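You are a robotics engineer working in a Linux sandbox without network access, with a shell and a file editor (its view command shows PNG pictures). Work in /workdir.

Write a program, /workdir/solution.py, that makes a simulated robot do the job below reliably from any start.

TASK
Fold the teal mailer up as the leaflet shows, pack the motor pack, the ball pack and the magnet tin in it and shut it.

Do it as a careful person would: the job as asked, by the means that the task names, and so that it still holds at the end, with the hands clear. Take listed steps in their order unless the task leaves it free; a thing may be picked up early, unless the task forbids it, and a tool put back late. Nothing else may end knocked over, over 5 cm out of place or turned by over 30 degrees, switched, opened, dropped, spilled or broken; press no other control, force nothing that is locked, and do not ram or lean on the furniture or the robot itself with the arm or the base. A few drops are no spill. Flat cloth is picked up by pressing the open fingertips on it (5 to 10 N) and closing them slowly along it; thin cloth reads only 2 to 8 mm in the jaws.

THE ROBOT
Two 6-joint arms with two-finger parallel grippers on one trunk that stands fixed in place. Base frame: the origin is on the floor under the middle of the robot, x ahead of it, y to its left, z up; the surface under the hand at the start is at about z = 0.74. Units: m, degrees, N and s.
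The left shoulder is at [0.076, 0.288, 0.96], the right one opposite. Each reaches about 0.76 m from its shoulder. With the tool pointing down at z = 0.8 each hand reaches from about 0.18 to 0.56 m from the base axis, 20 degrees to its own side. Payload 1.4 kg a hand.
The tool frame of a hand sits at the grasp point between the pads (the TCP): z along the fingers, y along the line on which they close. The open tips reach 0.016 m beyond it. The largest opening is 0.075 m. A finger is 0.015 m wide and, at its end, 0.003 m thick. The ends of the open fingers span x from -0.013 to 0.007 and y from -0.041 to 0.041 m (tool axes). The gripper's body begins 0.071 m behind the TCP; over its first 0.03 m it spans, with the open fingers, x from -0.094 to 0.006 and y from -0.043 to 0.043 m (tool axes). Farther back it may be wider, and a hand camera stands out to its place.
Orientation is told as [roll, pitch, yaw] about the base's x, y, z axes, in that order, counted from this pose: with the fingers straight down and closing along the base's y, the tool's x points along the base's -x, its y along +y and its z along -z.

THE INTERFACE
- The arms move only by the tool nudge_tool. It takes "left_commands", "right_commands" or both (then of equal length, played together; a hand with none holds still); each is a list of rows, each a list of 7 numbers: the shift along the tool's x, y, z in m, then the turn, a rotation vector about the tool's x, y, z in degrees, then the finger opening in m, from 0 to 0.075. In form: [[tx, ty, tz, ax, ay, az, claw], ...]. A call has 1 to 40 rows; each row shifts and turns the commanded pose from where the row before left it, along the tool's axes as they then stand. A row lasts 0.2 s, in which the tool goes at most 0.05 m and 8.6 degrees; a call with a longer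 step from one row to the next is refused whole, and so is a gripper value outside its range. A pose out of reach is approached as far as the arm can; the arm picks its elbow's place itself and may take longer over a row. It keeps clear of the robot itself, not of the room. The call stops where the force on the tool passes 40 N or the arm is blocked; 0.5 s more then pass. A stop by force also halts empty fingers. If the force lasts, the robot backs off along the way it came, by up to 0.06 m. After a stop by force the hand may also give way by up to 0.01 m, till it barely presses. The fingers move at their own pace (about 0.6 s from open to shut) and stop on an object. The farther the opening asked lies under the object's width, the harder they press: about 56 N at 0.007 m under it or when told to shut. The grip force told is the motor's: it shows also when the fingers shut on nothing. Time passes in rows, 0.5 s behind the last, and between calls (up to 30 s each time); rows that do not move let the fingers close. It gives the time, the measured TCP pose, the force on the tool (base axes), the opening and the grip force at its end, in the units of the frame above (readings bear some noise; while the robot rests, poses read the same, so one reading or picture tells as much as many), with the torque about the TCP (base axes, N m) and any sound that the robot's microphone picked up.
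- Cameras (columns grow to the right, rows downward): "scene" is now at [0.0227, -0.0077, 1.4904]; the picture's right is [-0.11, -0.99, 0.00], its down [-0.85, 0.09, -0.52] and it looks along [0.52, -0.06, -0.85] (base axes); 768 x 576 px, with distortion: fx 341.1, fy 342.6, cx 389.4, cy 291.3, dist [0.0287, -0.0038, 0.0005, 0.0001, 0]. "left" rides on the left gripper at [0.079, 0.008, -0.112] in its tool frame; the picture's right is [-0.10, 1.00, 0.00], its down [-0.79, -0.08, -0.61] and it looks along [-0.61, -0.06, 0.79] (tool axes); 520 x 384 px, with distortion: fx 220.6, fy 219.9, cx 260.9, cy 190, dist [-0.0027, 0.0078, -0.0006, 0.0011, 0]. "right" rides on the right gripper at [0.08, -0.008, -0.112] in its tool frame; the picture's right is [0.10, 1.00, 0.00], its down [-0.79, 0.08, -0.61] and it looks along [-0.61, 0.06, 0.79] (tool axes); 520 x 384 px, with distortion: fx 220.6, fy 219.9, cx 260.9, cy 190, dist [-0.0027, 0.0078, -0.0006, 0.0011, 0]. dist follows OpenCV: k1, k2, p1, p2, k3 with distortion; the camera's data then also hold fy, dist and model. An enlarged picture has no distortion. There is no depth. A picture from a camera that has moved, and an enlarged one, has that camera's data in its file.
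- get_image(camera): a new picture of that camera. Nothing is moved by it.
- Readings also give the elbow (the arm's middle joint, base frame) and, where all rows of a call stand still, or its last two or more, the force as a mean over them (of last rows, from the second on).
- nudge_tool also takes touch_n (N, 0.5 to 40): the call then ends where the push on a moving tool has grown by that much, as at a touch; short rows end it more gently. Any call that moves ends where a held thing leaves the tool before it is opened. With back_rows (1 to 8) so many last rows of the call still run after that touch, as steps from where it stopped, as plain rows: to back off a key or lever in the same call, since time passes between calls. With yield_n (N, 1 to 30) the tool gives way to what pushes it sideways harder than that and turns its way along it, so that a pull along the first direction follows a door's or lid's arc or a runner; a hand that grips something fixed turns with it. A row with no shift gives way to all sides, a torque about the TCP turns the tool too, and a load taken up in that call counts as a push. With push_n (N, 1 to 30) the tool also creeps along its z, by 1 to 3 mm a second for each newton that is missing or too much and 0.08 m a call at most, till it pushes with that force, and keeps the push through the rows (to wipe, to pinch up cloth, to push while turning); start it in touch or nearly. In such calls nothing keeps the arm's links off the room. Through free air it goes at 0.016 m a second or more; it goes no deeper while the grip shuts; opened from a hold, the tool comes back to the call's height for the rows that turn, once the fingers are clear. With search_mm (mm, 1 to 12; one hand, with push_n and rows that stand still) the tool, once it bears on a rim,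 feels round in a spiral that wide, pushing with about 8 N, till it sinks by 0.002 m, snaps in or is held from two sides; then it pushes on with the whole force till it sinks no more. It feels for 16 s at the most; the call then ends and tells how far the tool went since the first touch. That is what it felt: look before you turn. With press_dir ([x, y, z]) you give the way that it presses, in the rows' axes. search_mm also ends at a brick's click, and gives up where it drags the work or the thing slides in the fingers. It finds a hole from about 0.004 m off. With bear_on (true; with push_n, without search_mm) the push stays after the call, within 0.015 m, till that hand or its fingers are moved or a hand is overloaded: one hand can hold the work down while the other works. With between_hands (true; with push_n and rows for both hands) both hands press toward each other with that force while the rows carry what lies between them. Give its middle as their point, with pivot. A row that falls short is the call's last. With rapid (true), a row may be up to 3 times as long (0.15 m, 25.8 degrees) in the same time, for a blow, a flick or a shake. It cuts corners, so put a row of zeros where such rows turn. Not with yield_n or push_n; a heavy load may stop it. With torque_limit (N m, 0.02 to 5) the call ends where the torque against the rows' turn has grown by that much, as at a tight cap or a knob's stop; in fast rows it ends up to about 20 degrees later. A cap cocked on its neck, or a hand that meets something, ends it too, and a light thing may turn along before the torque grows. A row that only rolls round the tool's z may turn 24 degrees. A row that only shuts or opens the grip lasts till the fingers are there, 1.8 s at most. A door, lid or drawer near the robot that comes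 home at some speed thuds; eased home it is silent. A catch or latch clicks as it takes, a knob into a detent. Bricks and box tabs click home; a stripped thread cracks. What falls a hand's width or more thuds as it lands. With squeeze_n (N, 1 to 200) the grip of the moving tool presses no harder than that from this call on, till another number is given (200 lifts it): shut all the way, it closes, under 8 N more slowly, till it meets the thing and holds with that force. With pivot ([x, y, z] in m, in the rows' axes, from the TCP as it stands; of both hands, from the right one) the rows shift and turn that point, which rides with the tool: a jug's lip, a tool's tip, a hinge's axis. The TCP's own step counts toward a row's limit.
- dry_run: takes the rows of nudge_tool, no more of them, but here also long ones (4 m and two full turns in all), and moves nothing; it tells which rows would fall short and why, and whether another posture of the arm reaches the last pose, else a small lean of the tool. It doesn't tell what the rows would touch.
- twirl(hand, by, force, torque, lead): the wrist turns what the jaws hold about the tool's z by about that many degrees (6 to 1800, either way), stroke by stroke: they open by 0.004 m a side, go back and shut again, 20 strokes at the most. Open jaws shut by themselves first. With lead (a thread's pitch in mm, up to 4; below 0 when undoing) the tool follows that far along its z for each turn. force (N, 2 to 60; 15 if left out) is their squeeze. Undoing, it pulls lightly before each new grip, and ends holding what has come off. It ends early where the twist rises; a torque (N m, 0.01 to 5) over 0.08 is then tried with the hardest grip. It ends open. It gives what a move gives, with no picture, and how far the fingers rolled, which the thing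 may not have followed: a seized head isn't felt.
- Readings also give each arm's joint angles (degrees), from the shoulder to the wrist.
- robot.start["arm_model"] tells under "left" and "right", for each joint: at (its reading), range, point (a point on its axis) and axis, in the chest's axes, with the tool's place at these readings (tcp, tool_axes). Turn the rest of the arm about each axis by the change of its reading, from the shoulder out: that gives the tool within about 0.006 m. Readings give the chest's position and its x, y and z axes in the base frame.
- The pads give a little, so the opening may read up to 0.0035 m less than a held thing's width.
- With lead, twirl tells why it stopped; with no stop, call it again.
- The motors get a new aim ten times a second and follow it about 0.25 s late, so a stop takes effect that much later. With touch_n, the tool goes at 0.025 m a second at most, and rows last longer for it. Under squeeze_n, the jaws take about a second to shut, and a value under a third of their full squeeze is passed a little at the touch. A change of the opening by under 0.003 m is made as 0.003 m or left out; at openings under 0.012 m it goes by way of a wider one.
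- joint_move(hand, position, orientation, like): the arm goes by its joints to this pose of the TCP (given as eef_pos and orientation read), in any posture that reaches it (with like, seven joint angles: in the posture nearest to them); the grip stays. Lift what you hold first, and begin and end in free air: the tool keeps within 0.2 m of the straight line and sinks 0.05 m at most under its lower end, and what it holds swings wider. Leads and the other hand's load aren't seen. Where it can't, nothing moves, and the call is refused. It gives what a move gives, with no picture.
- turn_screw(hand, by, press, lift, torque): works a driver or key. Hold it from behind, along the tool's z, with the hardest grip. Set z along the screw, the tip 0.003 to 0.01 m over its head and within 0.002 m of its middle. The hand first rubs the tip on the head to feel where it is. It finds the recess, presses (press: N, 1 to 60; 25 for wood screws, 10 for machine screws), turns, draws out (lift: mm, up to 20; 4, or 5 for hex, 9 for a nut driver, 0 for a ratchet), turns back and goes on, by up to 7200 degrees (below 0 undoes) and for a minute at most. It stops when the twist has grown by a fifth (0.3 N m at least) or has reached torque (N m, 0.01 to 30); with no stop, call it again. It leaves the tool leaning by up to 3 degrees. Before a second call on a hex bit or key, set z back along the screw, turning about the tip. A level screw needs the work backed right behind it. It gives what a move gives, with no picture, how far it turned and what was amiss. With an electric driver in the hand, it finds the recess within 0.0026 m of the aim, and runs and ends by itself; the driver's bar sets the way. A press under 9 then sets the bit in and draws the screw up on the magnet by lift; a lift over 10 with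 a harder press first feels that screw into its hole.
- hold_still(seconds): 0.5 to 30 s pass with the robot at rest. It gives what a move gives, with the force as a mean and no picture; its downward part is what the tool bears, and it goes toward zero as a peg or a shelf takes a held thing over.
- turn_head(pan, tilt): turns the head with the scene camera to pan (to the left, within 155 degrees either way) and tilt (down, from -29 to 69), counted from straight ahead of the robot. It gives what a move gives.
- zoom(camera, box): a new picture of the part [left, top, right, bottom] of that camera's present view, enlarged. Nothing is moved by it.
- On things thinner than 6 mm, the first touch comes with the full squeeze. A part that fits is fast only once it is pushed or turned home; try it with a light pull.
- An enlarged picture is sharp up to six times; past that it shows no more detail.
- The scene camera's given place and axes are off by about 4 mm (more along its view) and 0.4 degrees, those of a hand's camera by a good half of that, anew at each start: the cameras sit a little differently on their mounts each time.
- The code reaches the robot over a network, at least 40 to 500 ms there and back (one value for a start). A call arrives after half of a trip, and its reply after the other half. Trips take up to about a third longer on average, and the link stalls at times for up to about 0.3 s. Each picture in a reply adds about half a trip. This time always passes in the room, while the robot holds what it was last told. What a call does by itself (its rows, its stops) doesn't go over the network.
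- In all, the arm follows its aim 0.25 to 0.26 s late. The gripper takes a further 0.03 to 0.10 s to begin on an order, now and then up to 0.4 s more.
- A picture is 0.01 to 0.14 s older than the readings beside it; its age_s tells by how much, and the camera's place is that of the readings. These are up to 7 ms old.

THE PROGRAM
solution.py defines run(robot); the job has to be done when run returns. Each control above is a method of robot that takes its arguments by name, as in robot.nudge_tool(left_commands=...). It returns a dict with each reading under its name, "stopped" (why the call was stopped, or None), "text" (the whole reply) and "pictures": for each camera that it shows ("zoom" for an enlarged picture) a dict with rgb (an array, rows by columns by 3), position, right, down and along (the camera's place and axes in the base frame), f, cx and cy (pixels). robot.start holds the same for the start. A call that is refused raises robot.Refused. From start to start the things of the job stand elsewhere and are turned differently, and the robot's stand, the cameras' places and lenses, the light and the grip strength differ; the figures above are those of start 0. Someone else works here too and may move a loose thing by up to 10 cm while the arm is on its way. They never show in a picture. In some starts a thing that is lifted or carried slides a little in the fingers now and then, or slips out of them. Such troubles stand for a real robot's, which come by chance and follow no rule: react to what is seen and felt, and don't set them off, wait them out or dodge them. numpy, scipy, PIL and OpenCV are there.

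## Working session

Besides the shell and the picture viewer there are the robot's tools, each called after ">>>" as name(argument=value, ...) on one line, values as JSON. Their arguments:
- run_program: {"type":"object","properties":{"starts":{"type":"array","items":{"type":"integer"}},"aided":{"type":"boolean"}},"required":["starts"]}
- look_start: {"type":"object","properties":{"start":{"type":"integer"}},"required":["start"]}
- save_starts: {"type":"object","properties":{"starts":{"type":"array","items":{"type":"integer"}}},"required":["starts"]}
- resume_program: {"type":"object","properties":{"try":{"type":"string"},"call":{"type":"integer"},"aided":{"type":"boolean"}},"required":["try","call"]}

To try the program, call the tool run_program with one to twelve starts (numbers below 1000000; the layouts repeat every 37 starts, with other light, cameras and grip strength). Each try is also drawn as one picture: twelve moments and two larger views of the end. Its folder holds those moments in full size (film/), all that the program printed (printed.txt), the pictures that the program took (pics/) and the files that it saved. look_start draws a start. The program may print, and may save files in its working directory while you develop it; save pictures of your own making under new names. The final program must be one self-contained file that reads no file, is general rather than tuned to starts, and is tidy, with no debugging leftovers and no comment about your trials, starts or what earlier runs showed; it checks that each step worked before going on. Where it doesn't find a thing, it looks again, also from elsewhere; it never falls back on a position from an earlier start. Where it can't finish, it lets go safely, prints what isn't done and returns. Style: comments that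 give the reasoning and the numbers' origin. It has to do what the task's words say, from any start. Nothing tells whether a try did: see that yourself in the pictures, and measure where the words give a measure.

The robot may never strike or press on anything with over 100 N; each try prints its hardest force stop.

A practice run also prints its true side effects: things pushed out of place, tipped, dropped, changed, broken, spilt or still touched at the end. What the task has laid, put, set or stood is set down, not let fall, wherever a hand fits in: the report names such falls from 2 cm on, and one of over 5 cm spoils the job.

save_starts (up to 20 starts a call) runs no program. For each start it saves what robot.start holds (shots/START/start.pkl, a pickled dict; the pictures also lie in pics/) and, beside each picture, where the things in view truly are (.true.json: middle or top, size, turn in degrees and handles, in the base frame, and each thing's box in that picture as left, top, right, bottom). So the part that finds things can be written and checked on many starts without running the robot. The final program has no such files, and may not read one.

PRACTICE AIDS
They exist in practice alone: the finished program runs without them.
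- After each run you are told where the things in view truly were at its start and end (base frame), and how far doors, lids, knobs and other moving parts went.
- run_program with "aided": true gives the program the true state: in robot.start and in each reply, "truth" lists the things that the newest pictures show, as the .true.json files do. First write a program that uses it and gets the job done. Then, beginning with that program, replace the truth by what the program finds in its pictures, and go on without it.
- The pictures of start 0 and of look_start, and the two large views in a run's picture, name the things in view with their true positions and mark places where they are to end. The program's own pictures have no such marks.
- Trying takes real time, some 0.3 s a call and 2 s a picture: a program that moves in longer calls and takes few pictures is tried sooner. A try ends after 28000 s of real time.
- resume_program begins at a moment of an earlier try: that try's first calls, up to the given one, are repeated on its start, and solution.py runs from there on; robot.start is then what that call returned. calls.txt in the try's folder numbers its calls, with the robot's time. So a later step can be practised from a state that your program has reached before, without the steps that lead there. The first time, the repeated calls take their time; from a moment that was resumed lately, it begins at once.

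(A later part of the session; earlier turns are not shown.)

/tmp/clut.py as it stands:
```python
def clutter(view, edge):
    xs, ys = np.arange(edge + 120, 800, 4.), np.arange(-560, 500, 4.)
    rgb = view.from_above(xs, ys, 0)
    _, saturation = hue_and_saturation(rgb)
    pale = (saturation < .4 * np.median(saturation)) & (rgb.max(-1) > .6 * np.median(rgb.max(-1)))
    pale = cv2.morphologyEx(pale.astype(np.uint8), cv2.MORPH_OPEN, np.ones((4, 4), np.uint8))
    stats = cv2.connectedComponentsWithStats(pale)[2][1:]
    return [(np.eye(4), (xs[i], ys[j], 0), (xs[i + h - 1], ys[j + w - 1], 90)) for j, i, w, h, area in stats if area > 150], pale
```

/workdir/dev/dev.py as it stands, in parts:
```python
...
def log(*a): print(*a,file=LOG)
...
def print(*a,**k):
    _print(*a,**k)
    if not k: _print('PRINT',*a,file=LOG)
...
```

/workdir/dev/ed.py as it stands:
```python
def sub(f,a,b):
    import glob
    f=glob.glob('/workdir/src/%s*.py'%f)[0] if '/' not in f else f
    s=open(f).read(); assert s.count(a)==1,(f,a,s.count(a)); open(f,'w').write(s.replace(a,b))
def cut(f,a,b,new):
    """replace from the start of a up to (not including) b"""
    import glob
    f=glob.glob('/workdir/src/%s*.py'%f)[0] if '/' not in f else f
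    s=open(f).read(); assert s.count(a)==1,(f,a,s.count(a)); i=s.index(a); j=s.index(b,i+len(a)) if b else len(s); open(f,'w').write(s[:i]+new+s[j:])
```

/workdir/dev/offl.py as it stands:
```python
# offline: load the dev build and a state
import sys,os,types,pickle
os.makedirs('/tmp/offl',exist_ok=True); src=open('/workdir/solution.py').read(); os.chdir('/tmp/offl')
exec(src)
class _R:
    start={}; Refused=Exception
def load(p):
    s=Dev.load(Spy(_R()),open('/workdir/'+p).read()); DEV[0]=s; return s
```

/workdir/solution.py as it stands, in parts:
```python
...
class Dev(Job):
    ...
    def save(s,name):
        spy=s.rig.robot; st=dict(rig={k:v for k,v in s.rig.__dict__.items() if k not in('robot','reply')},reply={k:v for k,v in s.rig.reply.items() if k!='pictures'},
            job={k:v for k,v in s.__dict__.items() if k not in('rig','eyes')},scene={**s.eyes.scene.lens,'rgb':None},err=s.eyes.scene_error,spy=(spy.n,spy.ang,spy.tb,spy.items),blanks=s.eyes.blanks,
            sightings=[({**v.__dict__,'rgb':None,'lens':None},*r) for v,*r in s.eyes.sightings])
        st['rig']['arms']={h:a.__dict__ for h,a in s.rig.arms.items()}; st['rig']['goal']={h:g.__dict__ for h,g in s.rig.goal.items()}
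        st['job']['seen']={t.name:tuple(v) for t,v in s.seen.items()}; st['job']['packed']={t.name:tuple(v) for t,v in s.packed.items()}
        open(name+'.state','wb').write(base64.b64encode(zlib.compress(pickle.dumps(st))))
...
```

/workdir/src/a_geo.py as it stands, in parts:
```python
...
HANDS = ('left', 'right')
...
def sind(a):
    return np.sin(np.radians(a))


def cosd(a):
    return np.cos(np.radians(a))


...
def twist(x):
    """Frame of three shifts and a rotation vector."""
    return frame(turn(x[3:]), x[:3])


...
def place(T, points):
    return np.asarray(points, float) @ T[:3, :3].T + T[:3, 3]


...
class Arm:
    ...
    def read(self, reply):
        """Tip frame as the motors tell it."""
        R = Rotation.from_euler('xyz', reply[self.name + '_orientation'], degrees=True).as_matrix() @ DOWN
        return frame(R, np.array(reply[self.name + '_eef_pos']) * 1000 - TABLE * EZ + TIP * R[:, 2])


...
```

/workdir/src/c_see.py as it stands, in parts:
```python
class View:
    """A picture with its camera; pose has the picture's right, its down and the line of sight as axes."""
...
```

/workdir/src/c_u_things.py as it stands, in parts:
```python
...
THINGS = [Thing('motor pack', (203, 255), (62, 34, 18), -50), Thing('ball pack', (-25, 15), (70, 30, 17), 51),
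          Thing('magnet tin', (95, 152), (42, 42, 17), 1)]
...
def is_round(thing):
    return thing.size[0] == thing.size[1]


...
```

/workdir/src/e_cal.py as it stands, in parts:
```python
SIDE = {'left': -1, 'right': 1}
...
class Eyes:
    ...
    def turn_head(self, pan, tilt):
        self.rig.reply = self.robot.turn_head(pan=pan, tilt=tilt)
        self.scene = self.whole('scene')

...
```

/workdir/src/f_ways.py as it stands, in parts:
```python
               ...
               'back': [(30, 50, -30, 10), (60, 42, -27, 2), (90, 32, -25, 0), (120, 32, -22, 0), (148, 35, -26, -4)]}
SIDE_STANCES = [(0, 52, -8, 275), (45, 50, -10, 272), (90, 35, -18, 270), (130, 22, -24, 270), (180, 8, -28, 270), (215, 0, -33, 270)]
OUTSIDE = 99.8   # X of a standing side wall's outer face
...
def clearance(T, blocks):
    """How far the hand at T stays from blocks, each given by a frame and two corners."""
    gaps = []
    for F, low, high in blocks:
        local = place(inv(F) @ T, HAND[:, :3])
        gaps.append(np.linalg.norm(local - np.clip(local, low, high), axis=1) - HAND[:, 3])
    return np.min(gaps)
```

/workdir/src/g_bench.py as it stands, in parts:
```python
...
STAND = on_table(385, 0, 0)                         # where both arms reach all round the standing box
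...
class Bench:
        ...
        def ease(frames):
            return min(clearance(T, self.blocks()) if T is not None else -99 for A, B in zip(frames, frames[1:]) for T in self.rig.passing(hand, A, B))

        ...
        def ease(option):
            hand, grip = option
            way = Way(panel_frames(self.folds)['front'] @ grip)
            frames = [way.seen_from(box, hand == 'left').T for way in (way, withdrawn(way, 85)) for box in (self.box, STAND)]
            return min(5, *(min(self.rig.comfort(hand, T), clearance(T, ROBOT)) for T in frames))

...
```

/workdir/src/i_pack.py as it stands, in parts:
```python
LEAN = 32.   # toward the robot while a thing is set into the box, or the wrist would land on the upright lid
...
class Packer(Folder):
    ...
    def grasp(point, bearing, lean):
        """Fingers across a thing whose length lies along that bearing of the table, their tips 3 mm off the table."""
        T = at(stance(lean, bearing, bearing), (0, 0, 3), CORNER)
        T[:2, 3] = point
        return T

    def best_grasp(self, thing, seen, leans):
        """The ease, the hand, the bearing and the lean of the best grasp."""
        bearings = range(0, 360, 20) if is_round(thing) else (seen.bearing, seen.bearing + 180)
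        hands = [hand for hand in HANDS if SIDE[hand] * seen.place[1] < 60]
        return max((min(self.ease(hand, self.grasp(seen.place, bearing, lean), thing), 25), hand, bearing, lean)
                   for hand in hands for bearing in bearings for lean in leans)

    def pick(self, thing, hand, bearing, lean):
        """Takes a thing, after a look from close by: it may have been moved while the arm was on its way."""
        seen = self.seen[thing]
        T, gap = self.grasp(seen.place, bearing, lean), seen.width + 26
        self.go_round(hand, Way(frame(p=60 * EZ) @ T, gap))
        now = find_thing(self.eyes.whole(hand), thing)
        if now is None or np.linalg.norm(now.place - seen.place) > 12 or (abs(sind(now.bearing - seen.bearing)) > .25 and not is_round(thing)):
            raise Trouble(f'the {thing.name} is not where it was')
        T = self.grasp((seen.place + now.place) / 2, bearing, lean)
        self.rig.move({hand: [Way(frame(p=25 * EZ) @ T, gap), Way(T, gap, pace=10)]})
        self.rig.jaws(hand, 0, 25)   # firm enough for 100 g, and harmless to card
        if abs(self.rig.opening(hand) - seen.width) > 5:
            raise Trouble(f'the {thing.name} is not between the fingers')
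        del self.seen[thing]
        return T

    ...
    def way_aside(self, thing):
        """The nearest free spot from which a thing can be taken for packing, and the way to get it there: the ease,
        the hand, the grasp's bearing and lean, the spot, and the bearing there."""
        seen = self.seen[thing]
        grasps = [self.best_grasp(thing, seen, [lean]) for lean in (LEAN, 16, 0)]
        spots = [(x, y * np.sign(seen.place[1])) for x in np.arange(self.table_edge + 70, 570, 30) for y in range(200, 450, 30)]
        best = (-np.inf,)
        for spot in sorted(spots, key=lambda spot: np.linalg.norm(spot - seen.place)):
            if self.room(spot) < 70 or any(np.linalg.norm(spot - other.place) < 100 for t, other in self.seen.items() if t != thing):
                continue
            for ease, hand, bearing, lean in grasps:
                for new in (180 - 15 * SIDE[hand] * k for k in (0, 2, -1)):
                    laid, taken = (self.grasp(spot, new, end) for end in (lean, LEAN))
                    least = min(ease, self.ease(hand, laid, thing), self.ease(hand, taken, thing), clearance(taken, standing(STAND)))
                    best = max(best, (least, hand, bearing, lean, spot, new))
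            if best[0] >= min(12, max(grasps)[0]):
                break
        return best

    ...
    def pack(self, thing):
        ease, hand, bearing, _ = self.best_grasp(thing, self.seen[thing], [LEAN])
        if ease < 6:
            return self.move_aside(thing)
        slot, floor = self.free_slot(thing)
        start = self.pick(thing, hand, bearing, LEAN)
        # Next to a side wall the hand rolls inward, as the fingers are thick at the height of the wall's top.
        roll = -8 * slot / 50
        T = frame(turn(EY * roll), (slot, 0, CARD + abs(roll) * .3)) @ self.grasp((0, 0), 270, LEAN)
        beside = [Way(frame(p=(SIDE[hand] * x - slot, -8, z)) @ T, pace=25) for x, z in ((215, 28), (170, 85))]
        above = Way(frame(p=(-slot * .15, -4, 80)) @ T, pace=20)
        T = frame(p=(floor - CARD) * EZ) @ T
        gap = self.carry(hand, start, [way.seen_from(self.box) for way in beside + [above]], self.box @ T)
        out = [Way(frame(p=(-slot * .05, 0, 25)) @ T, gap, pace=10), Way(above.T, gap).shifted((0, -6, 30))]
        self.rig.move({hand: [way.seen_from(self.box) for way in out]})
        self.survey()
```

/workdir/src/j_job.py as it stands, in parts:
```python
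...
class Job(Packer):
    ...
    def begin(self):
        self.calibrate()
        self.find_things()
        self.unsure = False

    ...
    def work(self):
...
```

```bash
cd /workdir; cat > /tmp/e.py <<'EOF'
exec(open('/workdir/dev/ed.py').read())
sub('f_', "SIDE_STANCES = [(0, 52, -8, 275), (45, 50, -10, 272),", "SIDE_STANCES = [(0, 51, -16, 273), (45, 50, -14, 272),")
cut('i_', "    def best_grasp(self", "    def pick(self", '''    def best_grasp(self, thing, seen, lean):
        """The ease, the hand and the bearing of the best grasp. Of easy ones that is taken which leans most toward
        the robot, away from what stands at the back of the table."""
        bearings = range(0, 360, 20) if is_round(thing) else (seen.bearing, seen.bearing + 180)
        hands = [hand for hand in HANDS if SIDE[hand] * seen.place[1] < 60]
        grasps = [(min(self.ease(hand, self.grasp(seen.place, bearing, lean), thing), 25), hand, bearing) for hand in hands for bearing in bearings]
        return max(grasps, key=lambda grasp: (grasp[0], -cosd(grasp[2])))

''')
sub('i_', "grasps = [self.best_grasp(thing, seen, [lean]) for lean in (LEAN, 16, 0)]", "grasps = [(*self.best_grasp(thing, seen, lean), lean) for lean in (LEAN, 16, 0)]")
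sub('i_', "ease, hand, bearing, _ = self.best_grasp(thing, self.seen[thing], [LEAN])", "ease, hand, bearing = self.best_grasp(thing, self.seen[thing], LEAN)")
EOF
python3 /tmp/e.py; ./mk; sed -i 's/e,h,b,l=s.best_grasp(tin,seen,\[LEAN\])/l=LEAN; e,h,b=s.best_grasp(tin,seen,LEAN)/' /tmp/a.py; grep -n best_grasp dev/*.py src/*.py | cut -c1-150
cat > /tmp/a.py <<'EOF'
exec(open('/workdir/dev/offl.py').read()); exec(open('/tmp/clut.py').read())
import json,glob
from PIL import Image
for r in ['076_start39','076_start43','070_start16','082_start54','082_start55','076_start19','079_start22','079_start20','070_start1','076_start44']:
    s=load('runs/%s/s040.state'%r); c='/workdir/runs/'+r
    d=json.load(open(c+'/pics/040_scene.json')); v=View({**d,'rgb':np.array(Image.open(c+'/pics/040_scene.png').convert('RGB'))})
    v.pose=v.told@twist(s.eyes.scene_error)
    B,_=clutter(v,s.table_edge)
    B=[(F,(lo[0]-20,lo[1]-100,0),(hi[0],hi[1],85)) for F,lo,hi in B if lo[1]<-450]
    s.box=STAND; s.latched={'left','right'}; tin=THINGS[2]; p0=s.seen[tin].place; out=[]
    for k in range(9):
        a=45*k; p=p0+(100*np.array([cosd(a),sind(a)]) if k else 0)
        seen=s.seen[tin]._replace(place=p)
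        l=LEAN; e,h,b=s.best_grasp(tin,seen,LEAN)
        out.append('%d/%d/%d'%(e,b,clearance(s.grasp(p,b,l),B)))
    print(r,p0.round(),B[0][1][0],B[0][2][1],' '.join(out),flush=True)
EOF
python3 /tmp/a.py
cat > /tmp/x.py <<'EOF'
def exp(s):
    s.eyes.turn_head(80, 30)
    s.begin()
    log('head', s.rig.reply.get('head pan, tilt'))
    Job.work(s)
EOF
./mk - '' /tmp/x.py
```

```text
src/i_pack.py:76:    def best_grasp(self, thing, seen, lean):
src/i_pack.py:130:        grasps = [(*self.best_grasp(thing, seen, lean), lean) for lean in (LEAN, 16, 0)]
src/i_pack.py:177:        ease, hand, bearing = self.best_grasp(thing, self.seen[thing], LEAN)
076_start39 [ 386. -248.] 496.0 -332.0 25/140/111 5/300/3 7/200/167 25/280/130 16/280/159 22/260/135 25/220/67 25/180/28 25/180/42
076_start43 [ 392. -402.] 526.0 -452.0 25/200/97 25/180/89 25/240/142 19/100/187 21/240/189 25/220/156 25/180/104 25/180/42 25/180/29
070_start16 [ 430. -264.] 560.0 -400.0 25/180/139 23/280/46 0/240/202 25/140/252 21/260/206 25/240/162 25/180/100 25/180/48 25/180/94
082_start54 [ 497. -203.] 572.0 -396.0 25/220/148 25/220/180 0/20/254 -4/240/232 25/240/201 25/160/150 25/180/74 25/180/76 25/180/144
082_start55 [ 434. -228.] 600.0 -344.0 25/180/156 8/260/102 -11/240/210 20/280/190 25/120/241 25/120/190 25/180/134 25/180/69 25/180/87
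076_start19 [ 348. -457.] 475.0 -512.0 25/220/91 25/200/91 25/240/140 16/240/185 18/220/182 25/200/155 25/180/97 25/180/37 25/180/30
079_start22 [ 484. -354.] 608.0 -404.0 25/180/96 25/180/85 25/180/145 25/220/179 25/240/179 25/180/162 25/180/94 25/180/35 25/180/25
079_start20 [ 531. -399.] 628.0 -496.0 25/180/91 25/180/123 25/180/168 25/180/187 25/180/176 25/180/136 25/180/70 25/180/22 25/180/51
070_start1 [ 552. -363.] 634.0 -512.0 25/180/121 25/180/172 25/180/212 25/180/216 25/180/186 25/180/129 25/180/59 25/180/37 25/180/101
076_start44 [ 337. -357.] 476.0 -504.0 24/240/144 25/220/166 23/260/168 12/100/253 7/80/229 16/60/169 25/220/99 25/180/59 25/180/105
```

>>> run_program(starts=[76,89,60,81], aided=true)

```text
start 76: the program ran to its end; ended at 735 s after 307 calls; force stops 0; side effects: none; picture: runs/085_start76/film.png
truly, at the start (base frame, m): teal mailer middle [0.329, 0.126, 0.741], turned -77.0 degrees; motor pack middle [0.279, 0.411, 0.749], turned 140.0 degrees; teal mailer inside top [0.333, 0.127, 0.743], turned -77.0 degrees; ball pack middle [0.371, 0.392, 0.748], turned -96.0 degrees; magnet tin middle [0.375, -0.258, 0.748], turned 42.0 degrees; teal mailer right front ear middle [0.273, -0.008, 0.741], turned to -0.0 degrees (shut 90.0, open 0.0); teal mailer front wall middle [0.246, 0.107, 0.741], turned to 0.0 degrees (shut 90.0, open 0.0); teal mailer right outer wall middle [0.358, -0.001, 0.741], turned to -0.0 degrees (shut 90.0, open 0.0); teal mailer right wall top middle [0.366, -0.035, 0.741], turned to 0.0 degrees (shut 90.0, open 0.0); teal mailer left wall top middle [0.293, 0.287, 0.741], turned to 0.0 degrees (shut 90.0, open 0.0); teal mailer right inner wall middle [0.373, -0.068, 0.741],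 turned to 0.0 degrees (shut 90.0, open 0.0); teal mailer left outer wall middle [0.301, 0.253, 0.741], turned to -0.0 degrees (shut 90.0, open 0.0); teal mailer left inner wall middle [0.285, 0.32, 0.741], turned to 0.0 degrees (shut 90.0, open 0.0); teal mailer left front ear middle [0.221, 0.223, 0.741], turned to -0.0 degrees (shut 90.0, open 0.0); teal mailer left back ear middle [0.385, 0.26, 0.741], turned to 0.0 degrees (shut 90.0, open 0.0); teal mailer right back ear middle [0.437, 0.029, 0.741], turned to 0.0 degrees (shut 90.0, open 0.0)
truly, at the end (base frame, m): teal mailer middle [0.385, -0.007, 0.741], turned -92.0 degrees; ball pack middle [0.382, -0.056, 0.751], turned 178.0 degrees; teal mailer right wall top middle [0.381, -0.102, 0.805], turned to 81.2 degrees (shut 90.0, open 0.0); teal mailer left wall top middle [0.389, 0.088, 0.805], turned to 81.1 degrees (shut 90.0, open 0.0); teal mailer right outer wall middle [0.381, -0.105, 0.773], turned to 89.6 degrees (shut 90.0, open 0.0); teal mailer left outer wall middle [0.389, 0.092, 0.773], turned to 89.6 degrees (shut 90.0, open 0.0); teal mailer right inner wall middle [0.381, -0.098, 0.775], turned to 98.0 degrees (shut 90.0, open 0.0); teal mailer right front ear middle [0.351, -0.101, 0.772], turned to 89.5 degrees (shut 90.0, open 0.0); teal mailer right lid wing middle [0.383, -0.093, 0.779], turned to 91.0 degrees (shut 90.0, open 0.0); teal mailer left inner wall middle [0.388, 0.084, 0.775], turned to 98.1 degrees (shut 90.0, open 0.0); teal mailer left front ear middle [0.358, 0.089, 0.772], turned to 89.5 degrees (shut 90.0, open 0.0); teal mailer left lid wing middle [0.389, 0.08, 0.779], turned to 89.9 degrees (shut 90.0, open 0.0); teal mailer lid middle [0.385, -0.007, 0.802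], turned to 91.4 degrees (shut 90.0, open 0.0); teal mailer front wall middle [0.33, -0.005, 0.773], turned to 89.3 degrees (shut 90.0, open 0.0); teal mailer tuck flap middle [0.333, -0.005, 0.772], turned to 88.2 degrees (shut 90.0, open 0.0); teal mailer back wall middle [0.438, -0.009, 0.773], turned to 91.1 degrees (shut 90.0, open 0.0)
truly, parts that move: teal mailer right front ear turns from 90 (shut) to 0 (open) degrees: -0 at the start, -43.2 to 147.1 on the way, 89.5 at the end; teal mailer front wall turns from 90 (shut) to 0 (open) degrees: 0 at the start, 0 to 152.1 on the way, 89.3 at the end; teal mailer right outer wall turns from 90 (shut) to 0 (open) degrees: -0 at the start, -0.1 to 90.2 on the way, 89.6 at the end; teal mailer right wall top turns from 90 (shut) to 0 (open) degrees: 0 at the start, -0.4 to 99.2 on the way, 81.2 at the end; teal mailer left wall top turns from 90 (shut) to 0 (open) degrees: 0 at the start, -0.7 to 98.8 on the way, 81.1 at the end; teal mailer right inner wall turns from 90 (shut) to 0 (open) degrees: 0 at the start, 0 to 108 on the way, 98 at the end; teal mailer left outer wall turns from 90 (shut) to 0 (open) degrees: -0 at the start, -0.3 to 90 on the way, 89.6 at the end; teal mailer left inner wall turns from 90 (shut) to 0 (open) degrees: 0 at the start, 0 to 111.2 on the way, 98.1 at the end
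DONE

start 89: the program ran to its end; ended at 827 s after 328 calls; force stops 0; side effects: none; picture: runs/085_start89/film.png
truly, at the start (base frame, m): teal mailer middle [0.318, -0.01, 0.741], turned -77.0 degrees; motor pack middle [0.284, 0.374, 0.749], turned -171.0 degrees; teal mailer inside top [0.322, -0.009, 0.743], turned -77.0 degrees; ball pack middle [0.372, 0.395, 0.748], turned -21.0 degrees; magnet tin middle [0.344, -0.302, 0.748], turned -139.0 degrees; teal mailer left inner wall middle [0.272, 0.184, 0.741], turned to 0.0 degrees (shut 90.0, open 0.0); teal mailer left wall top middle [0.28, 0.151, 0.741], turned to 0.0 degrees (shut 90.0, open 0.0); teal mailer left back ear middle [0.373, 0.125, 0.741], turned to 0.0 degrees (shut 90.0, open 0.0); teal mailer left outer wall middle [0.288, 0.117, 0.741], turned to -0.0 degrees (shut 90.0, open 0.0); teal mailer front wall middle [0.235, -0.029, 0.741], turned to 0.0 degrees (shut 90.0, open 0.0); teal mailer left lid wing middle [0.458, 0.137, 0.741], turned to 0.0 degrees (shut 90.0, open 0.0); teal mailer right front ear middle [0.264, -0.145, 0.741], turned to -0.0 degrees (shut 90.0, open 0.0); teal mailer left front ear middle [0.209, 0.087, 0.741], turned to -0.0 degrees (shut 90.0, open 0.0); teal mailer right outer wall middle [0.348, -0.136, 0.741], turned to -0.0 degrees (shut 90.0, open 0.0); teal mailer back wall middle [0.402, 0.01, 0.741], turned to -0.0 degrees (shut 90.0, open 0.0); teal mailer right wall top middle [0.356, -0.17, 0.741], turned to 0.0 degrees (shut 90.0, open 0.0)
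truly, at the end (base frame, m): teal mailer middle [0.383, -0.003, 0.741], turned -91.0 degrees; ball pack middle [0.383, -0.055, 0.751], turned -2.0 degrees; teal mailer right wall top middle [0.381, -0.098, 0.805], turned to 82.7 degrees (shut 90.0, open 0.0); teal mailer left wall top middle [0.385, 0.092, 0.805], turned to 81.3 degrees (shut 90.0, open 0.0); teal mailer right outer wall middle [0.381, -0.102, 0.773], turned to 89.6 degrees (shut 90.0, open 0.0); teal mailer right inner wall middle [0.381, -0.095, 0.774], turned to 96.6 degrees (shut 90.0, open 0.0); teal mailer right front ear middle [0.35, -0.098, 0.772], turned to 89.5 degrees (shut 90.0, open 0.0); teal mailer left outer wall middle [0.385, 0.095, 0.773], turned to 89.6 degrees (shut 90.0, open 0.0); teal mailer right lid wing middle [0.382, -0.09, 0.779], turned to 90.8 degrees (shut 90.0, open 0.0); teal mailer right back ear middle [0.41, -0.099, 0.771], turned to 89.5 degrees (shut 90.0, open 0.0); teal mailer left front ear middle [0.355, 0.093, 0.772], turned to 89.5 degrees (shut 90.0, open 0.0); teal mailer left inner wall middle [0.385, 0.088, 0.775], turned to 97.9 degrees (shut 90.0, open 0.0); teal mailer left lid wing middle [0.386, 0.084, 0.779], turned to 89.4 degrees (shut 90.0, open 0.0); teal mailer lid middle [0.383, -0.003, 0.802], turned to 91.3 degrees (shut 90.0, open 0.0); teal mailer front wall middle [0.329, -0.002, 0.773], turned to 89.2 degrees (shut 90.0, open 0.0); teal mailer tuck flap middle [0.332, -0.002, 0.772], turned to 88.3 degrees (shut 90.0, open 0.0)
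truly, parts that move: teal mailer left inner wall turns from 90 (shut) to 0 (open) degrees: 0 at the start, 0 to 109.4 on the way, 97.9 at the end; teal mailer left wall top turns from 90 (shut) to 0 (open) degrees: 0 at the start, -0.6 to 98.7 on the way, 81.3 at the end; teal mailer left back ear turns from 90 (shut) to 0 (open) degrees: 0 at the start, -47.8 to 147.5 on the way, 89.5 at the end; teal mailer left outer wall turns from 90 (shut) to 0 (open) degrees: -0 at the start, -0.2 to 90 on the way, 89.6 at the end; teal mailer front wall turns from 90 (shut) to 0 (open) degrees: 0 at the start, 0 to 152.2 on the way, 89.2 at the end; teal mailer left lid wing turns from 90 (shut) to 0 (open) degrees: 0 at the start, 0 to 150.3 on the way, 89.4 at the end; teal mailer right front ear turns from 90 (shut) to 0 (open) degrees: -0 at the start, -43.6 to 151.3 on the way, 89.5 at the end; teal mailer left front ear turns from 90 (shut) to 0 (open) degrees: -0 at the start, -43.6 to 150.8 on the way, 89.5 at the end
DONE

start 60: the program ran to its end; ended at 757 s after 320 calls; force stops 0; side effects: none; picture: runs/085_start60/film.png
truly, at the start (base frame, m): teal mailer middle [0.337, 0.023, 0.741], turned -85.0 degrees; motor pack middle [0.272, 0.403, 0.749], turned -109.0 degrees; teal mailer inside top [0.341, 0.023, 0.743], turned -85.0 degrees; ball pack middle [0.389, 0.4, 0.748], turned 9.0 degrees; magnet tin middle [0.368, -0.266, 0.748], turned 154.0 degrees; teal mailer front wall middle [0.252, 0.016, 0.741], turned to 0.0 degrees (shut 90.0, open 0.0); teal mailer right front ear middle [0.264, -0.103, 0.741], turned to -0.0 degrees (shut 90.0, open 0.0); teal mailer right outer wall middle [0.348, -0.106, 0.741], turned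 to -0.0 degrees (shut 90.0, open 0.0); teal mailer right wall top middle [0.351, -0.141, 0.741], turned to 0.0 degrees (shut 90.0, open 0.0); teal mailer left inner wall middle [0.319, 0.221, 0.741], turned to 0.0 degrees (shut 90.0, open 0.0); teal mailer right inner wall middle [0.354, -0.175, 0.741], turned to 0.0 degrees (shut 90.0, open 0.0); teal mailer back wall middle [0.422, 0.031, 0.741], turned to -0.0 degrees (shut 90.0, open 0.0); teal mailer left front ear middle [0.243, 0.134, 0.741], turned to -0.0 degrees (shut 90.0, open 0.0); teal mailer right back ear middle [0.431, -0.088, 0.741], turned to 0.0 degrees (shut 90.0, open 0.0); teal mailer left wall top middle [0.322, 0.187, 0.741], turned to 0.0 degrees (shut 90.0, open 0.0); teal mailer left outer wall middle [0.326, 0.153, 0.741], turned to -0.0 degrees (shut 90.0, open 0.0)
truly, at the end (base frame, m): teal mailer middle [0.379, 0.002, 0.741], turned -91.0 degrees; ball pack middle [0.377, -0.05, 0.751], turned -1.0 degrees; teal mailer left wall top middle [0.38, 0.097, 0.805], turned to 82.6 degrees (shut 90.0, open 0.0); teal mailer right wall top middle [0.378, -0.094, 0.805], turned to 82.4 degrees (shut 90.0, open 0.0); teal mailer left outer wall middle [0.38, 0.1, 0.773], turned to 89.6 degrees (shut 90.0, open 0.0); teal mailer right outer wall middle [0.378, -0.097, 0.773], turned to 89.6 degrees (shut 90.0, open 0.0); teal mailer left front ear middle [0.349, 0.097, 0.772], turned to 89.5 degrees (shut 90.0, open 0.0); teal mailer left inner wall middle [0.379, 0.093, 0.774], turned to 96.7 degrees (shut 90.0, open 0.0); teal mailer left lid wing middle [0.38, 0.088, 0.78], turned to 91.8 degrees (shut 90.0, open 0.0); teal mailer right inner wall middle [0.378, -0.09, 0.774], turned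 to 96.9 degrees (shut 90.0, open 0.0); teal mailer right lid wing middle [0.378, -0.085, 0.78], turned to 91.2 degrees (shut 90.0, open 0.0); teal mailer right front ear middle [0.347, -0.093, 0.772], turned to 89.5 degrees (shut 90.0, open 0.0); teal mailer lid middle [0.379, 0.002, 0.803], turned to 90.2 degrees (shut 90.0, open 0.0); teal mailer tuck flap middle [0.327, 0.002, 0.774], turned to 89.4 degrees (shut 90.0, open 0.0); teal mailer front wall middle [0.324, 0.002, 0.773], turned to 89.1 degrees (shut 90.0, open 0.0); teal mailer back wall middle [0.432, 0.001, 0.773], turned to 91.2 degrees (shut 90.0, open 0.0)
truly, parts that move: teal mailer front wall turns from 90 (shut) to 0 (open) degrees: 0 at the start, 0 to 151.2 on the way, 89.1 at the end; teal mailer right front ear turns from 90 (shut) to 0 (open) degrees: -0 at the start, -39.4 to 146.7 on the way, 89.5 at the end; teal mailer right outer wall turns from 90 (shut) to 0 (open) degrees: -0 at the start, -0.1 to 89.9 on the way, 89.6 at the end; teal mailer right wall top turns from 90 (shut) to 0 (open) degrees: 0 at the start, -0.4 to 98.7 on the way, 82.4 at the end; teal mailer left inner wall turns from 90 (shut) to 0 (open) degrees: 0 at the start, 0 to 106.1 on the way, 96.7 at the end; teal mailer right inner wall turns from 90 (shut) to 0 (open) degrees: 0 at the start, 0 to 109.2 on the way, 96.9 at the end; teal mailer back wall turns from 90 (shut) to 0 (open) degrees: -0 at the start, -0 to 152.9 on the way, 91.2 at the end; teal mailer left front ear turns from 90 (shut) to 0 (open) degrees: -0 at the start, -39.4 to 150.4 on the way, 89.5 at the end
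DONE

start 81: the program ran to its end; ended at 756 s after 335 calls; force stops 0; side effects: none; picture: runs/085_start81/film.png
truly, at the start (base frame, m): teal mailer middle [0.319, -0.038, 0.741], turned -65.0 degrees; motor pack middle [0.288, 0.257, 0.749], turned -108.0 degrees; teal mailer inside top [0.322, -0.037, 0.743], turned -65.0 degrees; ball pack middle [0.378, 0.264, 0.748], turned 63.0 degrees; magnet tin middle [0.336, -0.356, 0.748], turned 111.0 degrees; teal mailer left wall top middle [0.249, 0.111, 0.741], turned to 0.0 degrees (shut 90.0, open 0.0); teal mailer left inner wall middle [0.235, 0.142, 0.741], turned to 0.0 degrees (shut 90.0, open 0.0); teal mailer left back ear middle [0.345, 0.105, 0.741], turned to 0.0 degrees (shut 90.0, open 0.0); teal mailer left outer wall middle [0.264, 0.08, 0.741], turned to -0.0 degrees (shut 90.0, open 0.0); teal mailer left lid wing middle [0.426, 0.133, 0.741], turned to 0.0 degrees (shut 90.0, open 0.0); teal mailer front wall middle [0.241, -0.074, 0.741], turned to 0.0 degrees (shut 90.0, open 0.0); teal mailer right front ear middle [0.292, -0.181, 0.741], turned to -0.0 degrees (shut 90.0, open 0.0); teal mailer left front ear middle [0.192, 0.034, 0.741], turned to -0.0 degrees (shut 90.0, open 0.0); teal mailer back wall middle [0.396, -0.002, 0.741], turned to -0.0 degrees (shut 90.0, open 0.0); teal mailer right outer wall middle [0.373, -0.156, 0.741], turned to -0.0 degrees (shut 90.0, open 0.0); teal mailer right wall top middle [0.388, -0.188, 0.741], turned to 0.0 degrees (shut 90.0, open 0.0)
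truly, at the end (base frame, m): teal mailer middle [0.371, -0.002, 0.741], turned -90.0 degrees; ball pack middle [0.371, -0.05, 0.751], turned -1.0 degrees; teal mailer right wall top middle [0.371, -0.097, 0.805], turned to 80.6 degrees (shut 90.0, open 0.0); teal mailer left wall top middle [0.372, 0.094, 0.805], turned to 82.0 degrees (shut 90.0, open 0.0); teal mailer right outer wall middle [0.371, -0.1, 0.773], turned to 89.6 degrees (shut 90.0, open 0.0); teal mailer right inner wall middle [0.371, -0.093, 0.775], turned to 98.7 degrees (shut 90.0, open 0.0); teal mailer right lid wing middle [0.372, -0.089, 0.779], turned to 89.8 degrees (shut 90.0, open 0.0); teal mailer left outer wall middle [0.372, 0.097, 0.773], turned to 89.6 degrees (shut 90.0, open 0.0); teal mailer right front ear middle [0.34, -0.097, 0.772], turned to 89.5 degrees (shut 90.0, open 0.0); teal mailer left inner wall middle [0.372, 0.09, 0.774], turned to 97.3 degrees (shut 90.0, open 0.0); teal mailer left lid wing middle [0.373, 0.086, 0.779], turned to 89.5 degrees (shut 90.0, open 0.0); teal mailer left front ear middle [0.341, 0.094, 0.772], turned to 89.5 degrees (shut 90.0, open 0.0); teal mailer lid middle [0.371, -0.002, 0.802], turned to 91.3 degrees (shut 90.0, open 0.0); teal mailer back wall middle [0.425, -0.002, 0.773], turned to 91.2 degrees (shut 90.0, open 0.0); teal mailer front wall middle [0.317, -0.001, 0.773], turned to 89.2 degrees (shut 90.0, open 0.0); teal mailer tuck flap middle [0.32, -0.001, 0.772], turned to 88.3 degrees (shut 90.0, open 0.0)
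truly, parts that move: teal mailer left wall top turns from 90 (shut) to 0 (open) degrees: 0 at the start, -0.8 to 98.6 on the way, 82 at the end; teal mailer left inner wall turns from 90 (shut) to 0 (open) degrees: 0 at the start, 0 to 104.8 on the way, 97.3 at the end; teal mailer left back ear turns from 90 (shut) to 0 (open) degrees: 0 at the start, -61.5 to 143.8 on the way, 89.5 at the end; teal mailer left outer wall turns from 90 (shut) to 0 (open) degrees: -0 at the start, -0.1 to 89.8 on the way, 89.6 at the end; teal mailer left lid wing turns from 90 (shut) to 0 (open) degrees: 0 at the start, 0 to 150.7 on the way, 89.5 at the end; teal mailer front wall turns from 90 (shut) to 0 (open) degrees: 0 at the start, 0 to 148.8 on the way, 89.2 at the end; teal mailer right front ear turns from 90 (shut) to 0 (open) degrees: -0 at the start, -29.4 to 154.5 on the way, 89.5 at the end; teal mailer left front ear turns from 90 (shut) to 0 (open) degrees: -0 at the start, -29.4 to 149.8 on the way, 89.5 at the end
DONE
```

```bash
cd /workdir; dev/sm 085; grep -h "leant\|^head\|^cal" runs/085_start*/log.txt | cut -c1-200; grep -c turn_head runs/085_start*/calls.txt
```

```text
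== 085_start60
CleTab45 LayMaiStr58 LayMaiStr66 RaiBot74 RaiBot82 Fro89 StaBac100 StaFro111 SetMaiPla117 RigBacEar124 RigBacEar128 RigFroEar132 LefBacEar136 LefBacEar149 LefFroEar153 StrBac157 LefSid170 cc RigSid189 cc FinThi210 Mot220 Mot233 Bal246 MagTin259 {moto [-48.   2.] 0 m2.5 ball [51.  5.] 0 m3.3 magn [0. 1.] 1 m0.2} RigWin272 LefWin282 CreTuc296 ShuLid304 Non320 
   END #320 real 669 s
== 085_start76
CleTab45 LayMaiStr58 LayMaiStr66 RaiBot74 RaiBot82 Fro89 StaBac100 StaFro111 SetMaiPla117 RigBacEar124 RigBacEar128 RigFroEar132 LefBacEar136 LefBacEar149 LefFroEar153 StrBac157 LefSid170 cc RigSid189 cc FinThi210 Mot220 Bal233 MagTin246 {moto [-50.   4.] -0 m2.5 ball [48.  4.] 1 m3.2 magn [2. 2.] 1 m0.2} RigWin259 LefWin269 CreTuc283 ShuLid291 Non307 
   END #307 real 645 s
== 085_start81
CleTab45 CleTab58 LayMaiStr71 LayMaiStr79 LayMaiStr86 LayMaiStr94 RaiBot102 RaiBot110 Fro117 StaBac128 [F 74/66] StaFro139 SetMaiPla145 RigBacEar152 RigBacEar156 RigFroEar160 LefBacEar164 LefBacEar177 LefFroEar181 StrBac185 LefSid198 cc RigSid217 cc FinThi238 Mot248 Bal261 MagTin274 {moto [-52.   4.] 0 m2.4 ball [48.  5.] 1 m3.3 magn [ 1. -1.] 0 m0.3} RigWin287 LefWin297 CreTuc311 ShuLid319 Non335 
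   END #335 real 677 s
== 085_start89
CleTab45 LayMaiStr58 LayMaiStr66 LayMaiStr74 RaiBot82 RaiBot90 Fro97 StaBac108 StaFro119 SetMaiPla125 RigBacEar132 RigBacEar136 RigFroEar140 LefBacEar144 LefBacEar157 LefFroEar161 StrBac165 LefSid178 cc RigSid197 cc FinThi218 Mot228 Mot241 Bal254 MagTin267 {moto [-50.   2.] -0 m2.2 ball [51.  4.] 0 m2.4 magn [0. 0.] -6 m0.1} RigWin280 LefWin290 CreTuc304 ShuLid312 Non328 
   END #328 real 688 s
cal [0. 2. 2. 3. 2. 4. 3. 2. 2. 3. 3. 4. 3. 4. 2. 0.] table 194.0 646.0
head [0.0, 58.0]
cal [1. 2. 2. 1. 2. 4. 3. 3. 2. 4. 4. 4. 3. 3. 2. 0.] table 190.0 630.0
head [0.1, 57.9]
cal [0. 3. 3. 2. 3. 3. 2. 2. 2. 3. 4. 3. 2. 3. 4. 0.] table 192.0 632.0
head [0.0, 58.1]
cal [0. 3. 2. 1. 2. 3. 3. 3. 2. 3. 3. 3. 4. 3. 3. 0.] table 190.0 642.0
head [0.1, 58.0]
runs/085_start60/calls.txt:2
runs/085_start76/calls.txt:2
runs/085_start81/calls.txt:2
runs/085_start89/calls.txt:2
```

```bash
cd /workdir; cat src/*.py > solution.py; python3 -m pyflakes solution.py 2>&1 | head; python3 -c "import ast;ast.parse(open('solution.py').read())"; wc solution.py; awk 'length>150' solution.py | wc -l; grep -n "open(\|start [0-9]\|trial\|debug\|truth\|print(" solution.py; ls *.png *.md 2>/dev/null; ls runs | head -5; ls runs/001*/pics runs/002*/pics | head -40
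```

```text
python3.13: No module named pyflakes
 1832 12669 95819 solution.py
1
1818:                print(f'Trying to {name}: {trouble}')
1826:        print('The mailer is folded, packed and shut.')
1828:        print(f'Gave up: {trouble}. Not done: {", ".join(job.undone())}.')
1832:            print(f'The hands are not parked: {trouble}')
002_start0
003_start0
004_start0
005_start0
006_start19
runs/002_start0/pics:
000_left.json
000_left.png
000_right.json
000_right.png
000_scene.json
000_scene.png
003_scene.json
003_scene.png
004_zoom.json
004_zoom.png
005_zoom.json
005_zoom.png
006_zoom.json
006_zoom.png
007_zoom.json
007_zoom.png
008_zoom.json
008_zoom.png
009_zoom.json
009_zoom.pngls: cannot access 'runs/001*/pics': No such file or directory
```

```bash
cd /workdir; awk 'length>150 {print FILENAME": "FNR": "length}' solution.py; python3 - <<'EOF'
from PIL import Image
import glob
fs=sorted(glob.glob('/workdir/runs/002_start0/pics/*zoom.png'))
print(fs)
ims=[Image.open(f).convert('RGB').resize((384,288)) for f in fs[:8]]
m=Image.new('RGB',(384*4,288*2))
for i,im in enumerate(ims): m.paste(im,(384*(i%4),288*(i//4)))
m.save('/tmp/c.png')
EOF
```

```text
solution.py: 1054: 151
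['/workdir/runs/002_start0/pics/004_zoom.png', '/workdir/runs/002_start0/pics/005_zoom.png', '/workdir/runs/002_start0/pics/006_zoom.png', '/workdir/runs/002_start0/pics/007_zoom.png', '/workdir/runs/002_start0/pics/008_zoom.png', '/workdir/runs/002_start0/pics/009_zoom.png']
```

View /tmp/c.png

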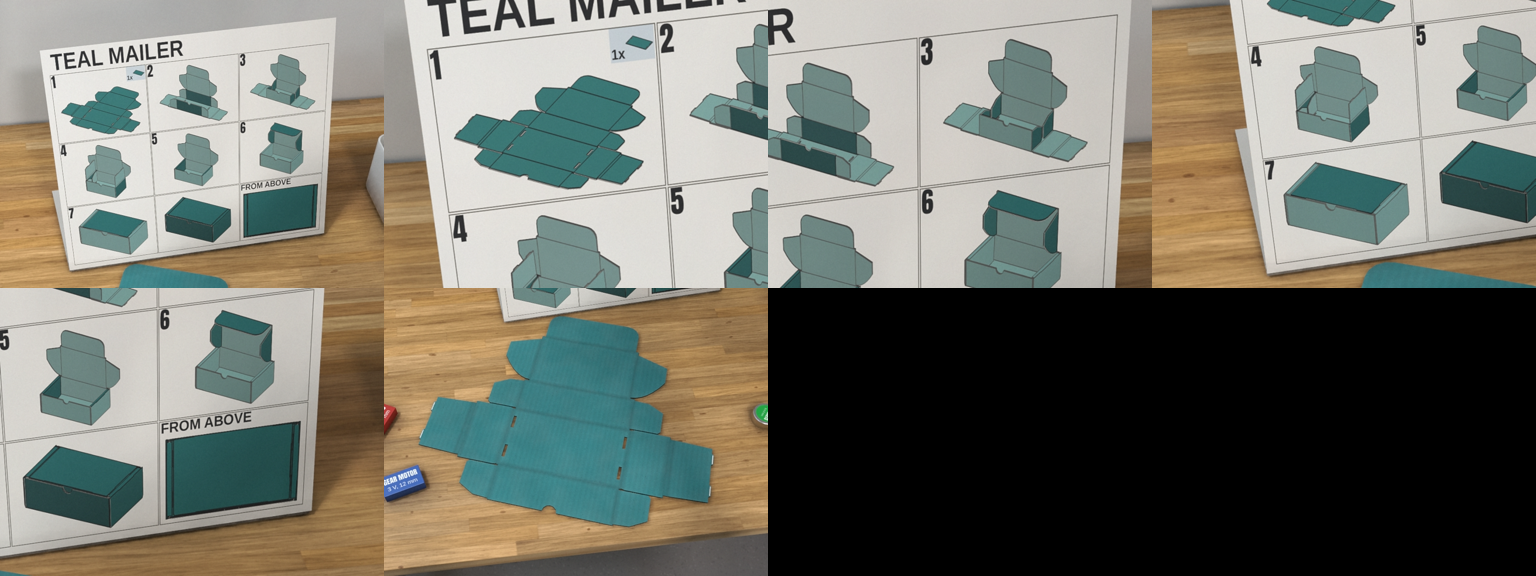

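>>> run_program(starts=[74,75,77,78,79,82,84,85,87,88,58,59], aided=false)

```text
start 74: the program ran to its end; ended at 769 s after 305 calls; force stops 0; side effects: none; picture: runs/086_start74/film.png
truly, at the start (base frame, m): teal mailer middle [0.476, -0.097, 0.741], turned -110.0 degrees; motor pack middle [0.436, 0.158, 0.749], turned -73.0 degrees; teal mailer inside top [0.48, -0.098, 0.743], turned -110.0 degrees; ball pack middle [0.551, 0.199, 0.748], turned -28.0 degrees; magnet tin middle [0.491, -0.429, 0.748], turned 140.0 degrees; teal mailer right front ear middle [0.356, -0.18, 0.741], turned to -0.0 degrees (shut 90.0, open 0.0); teal mailer right wall top middle [0.42, -0.252, 0.741], turned to 0.0 degrees (shut 90.0, open 0.0); teal mailer right outer wall middle [0.432, -0.219, 0.741], turned to -0.0 degrees (shut 90.0, open 0.0); teal mailer right inner wall middle [0.408, -0.284, 0.741], turned to 0.0 degrees (shut 90.0, open 0.0); teal mailer left front ear middle [0.437, 0.043, 0.741], turned to -0.0 degrees (shut 90.0, open 0.0); teal mailer front wall middle [0.396, -0.068, 0.741], turned to 0.0 degrees (shut 90.0, open 0.0); teal mailer right back ear middle [0.515, -0.237, 0.741], turned to 0.0 degrees (shut 90.0, open 0.0); teal mailer left outer wall middle [0.52, 0.025, 0.741], turned to -0.0 degrees (shut 90.0, open 0.0); teal mailer left wall top middle [0.532, 0.058, 0.741], turned to 0.0 degrees (shut 90.0, open 0.0); teal mailer left inner wall middle [0.543, 0.09, 0.741], turned to 0.0 degrees (shut 90.0, open 0.0); teal mailer back wall middle [0.556, -0.126, 0.741], turned to -0.0 degrees (shut 90.0, open 0.0)
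truly, at the end (base frame, m): teal mailer middle [0.39, -0.001, 0.741], turned -90.0 degrees; ball pack middle [0.389, -0.052, 0.751], turned -1.0 degrees; teal mailer left wall top middle [0.391, 0.094, 0.805], turned to 81.0 degrees (shut 90.0, open 0.0); teal mailer right wall top middle [0.389, -0.097, 0.805], turned to 81.5 degrees (shut 90.0, open 0.0); teal mailer left outer wall middle [0.391, 0.097, 0.773], turned to 89.6 degrees (shut 90.0, open 0.0); teal mailer right outer wall middle [0.389, -0.1, 0.773], turned to 89.6 degrees (shut 90.0, open 0.0); teal mailer left inner wall middle [0.391, 0.09, 0.775], turned to 98.3 degrees (shut 90.0, open 0.0); teal mailer left front ear middle [0.36, 0.094, 0.772], turned to 89.5 degrees (shut 90.0, open 0.0); teal mailer left lid wing middle [0.392, 0.085, 0.779], turned to 90.4 degrees (shut 90.0, open 0.0); teal mailer right inner wall middle [0.389, -0.093, 0.775], turned to 97.8 degrees (shut 90.0, open 0.0); teal mailer right lid wing middle [0.39, -0.089, 0.779], turned to 89.1 degrees (shut 90.0, open 0.0); teal mailer right front ear middle [0.359, -0.096, 0.772], turned to 89.5 degrees (shut 90.0, open 0.0); teal mailer lid middle [0.39, -0.001, 0.802], turned to 91.3 degrees (shut 90.0, open 0.0); teal mailer front wall middle [0.335, -0.001, 0.773], turned to 89.2 degrees (shut 90.0, open 0.0); teal mailer tuck flap middle [0.338, -0.001, 0.772], turned to 88.3 degrees (shut 90.0, open 0.0); teal mailer back wall middle [0.443, -0.002, 0.773], turned to 91.2 degrees (shut 90.0, open 0.0)
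truly, parts that move: teal mailer right front ear turns from 90 (shut) to 0 (open) degrees: -0 at the start, -36.4 to 148.4 on the way, 89.5 at the end; teal mailer right wall top turns from 90 (shut) to 0 (open) degrees: 0 at the start, -0.3 to 98.6 on the way, 81.5 at the end; teal mailer right outer wall turns from 90 (shut) to 0 (open) degrees: -0 at the start, -0.1 to 89.8 on the way, 89.6 at the end; teal mailer right inner wall turns from 90 (shut) to 0 (open) degrees: 0 at the start, 0 to 106.9 on the way, 97.8 at the end; teal mailer left front ear turns from 90 (shut) to 0 (open) degrees: -0 at the start, -36.4 to 148.2 on the way, 89.5 at the end; teal mailer front wall turns from 90 (shut) to 0 (open) degrees: 0 at the start, -1.5 to 150.5 on the way, 89.2 at the end; teal mailer right back ear turns from 90 (shut) to 0 (open) degrees: 0 at the start, -43.3 to 145.9 on the way, 89.5 at the end; teal mailer left outer wall turns from 90 (shut) to 0 (open) degrees: -0 at the start, -0.2 to 90 on the way, 89.6 at the end
The mailer is folded, packed and shut.

start 75: the program ran to its end; ended at 733 s after 294 calls; force stops 0; side effects: none; picture: runs/086_start75/film.png
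truly, at the start (base frame, m): teal mailer middle [0.441, -0.081, 0.741], turned -127.0 degrees; motor pack middle [0.447, 0.256, 0.749], turned 61.0 degrees; teal mailer inside top [0.444, -0.083, 0.743], turned -127.0 degrees; ball pack middle [0.568, 0.27, 0.748], turned 172.0 degrees; magnet tin middle [0.558, -0.366, 0.748], turned -84.0 degrees; teal mailer right front ear middle [0.303, -0.126, 0.741], turned to -0.0 degrees (shut 90.0, open 0.0); teal mailer right outer wall middle [0.363, -0.185, 0.741], turned to -0.0 degrees (shut 90.0, open 0.0); teal mailer right wall top middle [0.343, -0.213, 0.741], turned to 0.0 degrees (shut 90.0, open 0.0); teal mailer front wall middle [0.373, -0.03, 0.741], turned to 0.0 degrees (shut 90.0, open 0.0); teal mailer right inner wall middle [0.322, -0.24, 0.741], turned to 0.0 degrees (shut 90.0, open 0.0); teal mailer right back ear middle [0.438, -0.226, 0.741], turned to 0.0 degrees (shut 90.0, open 0.0); teal mailer back wall middle [0.51, -0.132, 0.741], turned to -0.0 degrees (shut 90.0, open 0.0); teal mailer left front ear middle [0.444, 0.065, 0.741], turned to -0.0 degrees (shut 90.0, open 0.0); teal mailer left outer wall middle [0.519, 0.024, 0.741], turned to -0.0 degrees (shut 90.0, open 0.0); teal mailer right lid wing middle [0.511, -0.27, 0.741], turned to 0.0 degrees (shut 90.0, open 0.0); teal mailer left wall top middle [0.539, 0.052, 0.741], turned to 0.0 degrees (shut 90.0, open 0.0)
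truly, at the end (base frame, m): teal mailer middle [0.389, 0.0, 0.741], turned -90.0 degrees; ball pack middle [0.388, -0.048, 0.751], turned 179.0 degrees; teal mailer left wall top middle [0.389, 0.095, 0.805], turned to 82.7 degrees (shut 90.0, open 0.0); teal mailer right wall top middle [0.388, -0.095, 0.805], turned to 82.6 degrees (shut 90.0, open 0.0); teal mailer left outer wall middle [0.389, 0.099, 0.773], turned to 89.6 degrees (shut 90.0, open 0.0); teal mailer right outer wall middle [0.388, -0.098, 0.773], turned to 89.6 degrees (shut 90.0, open 0.0); teal mailer left front ear middle [0.359, 0.095, 0.772], turned to 89.5 degrees (shut 90.0, open 0.0); teal mailer left inner wall middle [0.389, 0.092, 0.774], turned to 96.6 degrees (shut 90.0, open 0.0); teal mailer left lid wing middle [0.39, 0.087, 0.779], turned to 91.2 degrees (shut 90.0, open 0.0); teal mailer right front ear middle [0.357, -0.095, 0.772], turned to 89.5 degrees (shut 90.0, open 0.0); teal mailer right inner wall middle [0.388, -0.091, 0.774], turned to 96.7 degrees (shut 90.0, open 0.0); teal mailer right lid wing middle [0.389, -0.087, 0.779], turned to 90.1 degrees (shut 90.0, open 0.0); teal mailer lid middle [0.389, 0.0, 0.802], turned to 91.3 degrees (shut 90.0, open 0.0); teal mailer front wall middle [0.334, 0.001, 0.773], turned to 89.2 degrees (shut 90.0, open 0.0); teal mailer tuck flap middle [0.337, 0.0, 0.772], turned to 88.3 degrees (shut 90.0, open 0.0); teal mailer back wall middle [0.442, 0.0, 0.773], turned to 91.2 degrees (shut 90.0, open 0.0)
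truly, parts that move: teal mailer right front ear turns from 90 (shut) to 0 (open) degrees: -0 at the start, -44.1 to 153.7 on the way, 89.5 at the end; teal mailer right outer wall turns from 90 (shut) to 0 (open) degrees: -0 at the start, -0.1 to 90.3 on the way, 89.6 at the end; teal mailer right wall top turns from 90 (shut) to 0 (open) degrees: 0 at the start, -0.4 to 98.4 on the way, 82.6 at the end; teal mailer front wall turns from 90 (shut) to 0 (open) degrees: 0 at the start, -0.9 to 152.4 on the way, 89.2 at the end; teal mailer right inner wall turns from 90 (shut) to 0 (open) degrees: 0 at the start, 0 to 109.8 on the way, 96.7 at the end; teal mailer right back ear turns from 90 (shut) to 0 (open) degrees: 0 at the start, -54.4 to 147.2 on the way, 89.5 at the end; teal mailer back wall turns from 90 (shut) to 0 (open) degrees: -0 at the start, -0 to 155 on the way, 91.2 at the end; teal mailer left front ear turns from 90 (shut) to 0 (open) degrees: -0 at the start, -44.1 to 151.8 on the way, 89.5 at the end
The mailer is folded, packed and shut.

start 77: the program ran to its end; ended at 789 s after 334 calls; force stops 0; side effects: none; picture: runs/086_start77/film.png
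truly, at the start (base frame, m): teal mailer middle [0.462, -0.077, 0.741], turned -118.0 degrees; motor pack middle [0.397, 0.244, 0.749], turned -112.0 degrees; teal mailer inside top [0.465, -0.079, 0.743], turned -118.0 degrees; ball pack middle [0.487, 0.226, 0.748], turned 96.0 degrees; magnet tin middle [0.431, -0.411, 0.748], turned 149.0 degrees; teal mailer right front ear middle [0.332, -0.142, 0.741], turned to -0.0 degrees (shut 90.0, open 0.0); teal mailer right outer wall middle [0.401, -0.192, 0.741], turned to -0.0 degrees (shut 90.0, open 0.0); teal mailer right wall top middle [0.384, -0.222, 0.741], turned to 0.0 degrees (shut 90.0, open 0.0); teal mailer right inner wall middle [0.368, -0.253, 0.741], turned to 0.0 degrees (shut 90.0, open 0.0); teal mailer front wall middle [0.386, -0.037, 0.741], turned to 0.0 degrees (shut 90.0, open 0.0); teal mailer right back ear middle [0.48, -0.221, 0.741], turned to 0.0 degrees (shut 90.0, open 0.0); teal mailer left front ear middle [0.443, 0.068, 0.741], turned to -0.0 degrees (shut 90.0, open 0.0); teal mailer back wall middle [0.537, -0.117, 0.741], turned to -0.0 degrees (shut 90.0, open 0.0); teal mailer left outer wall middle [0.523, 0.038, 0.741], turned to -0.0 degrees (shut 90.0, open 0.0); teal mailer right lid wing middle [0.56, -0.254, 0.741], turned to 0.0 degrees (shut 90.0, open 0.0); teal mailer left wall top middle [0.539, 0.069, 0.741], turned to 0.0 degrees (shut 90.0, open 0.0)
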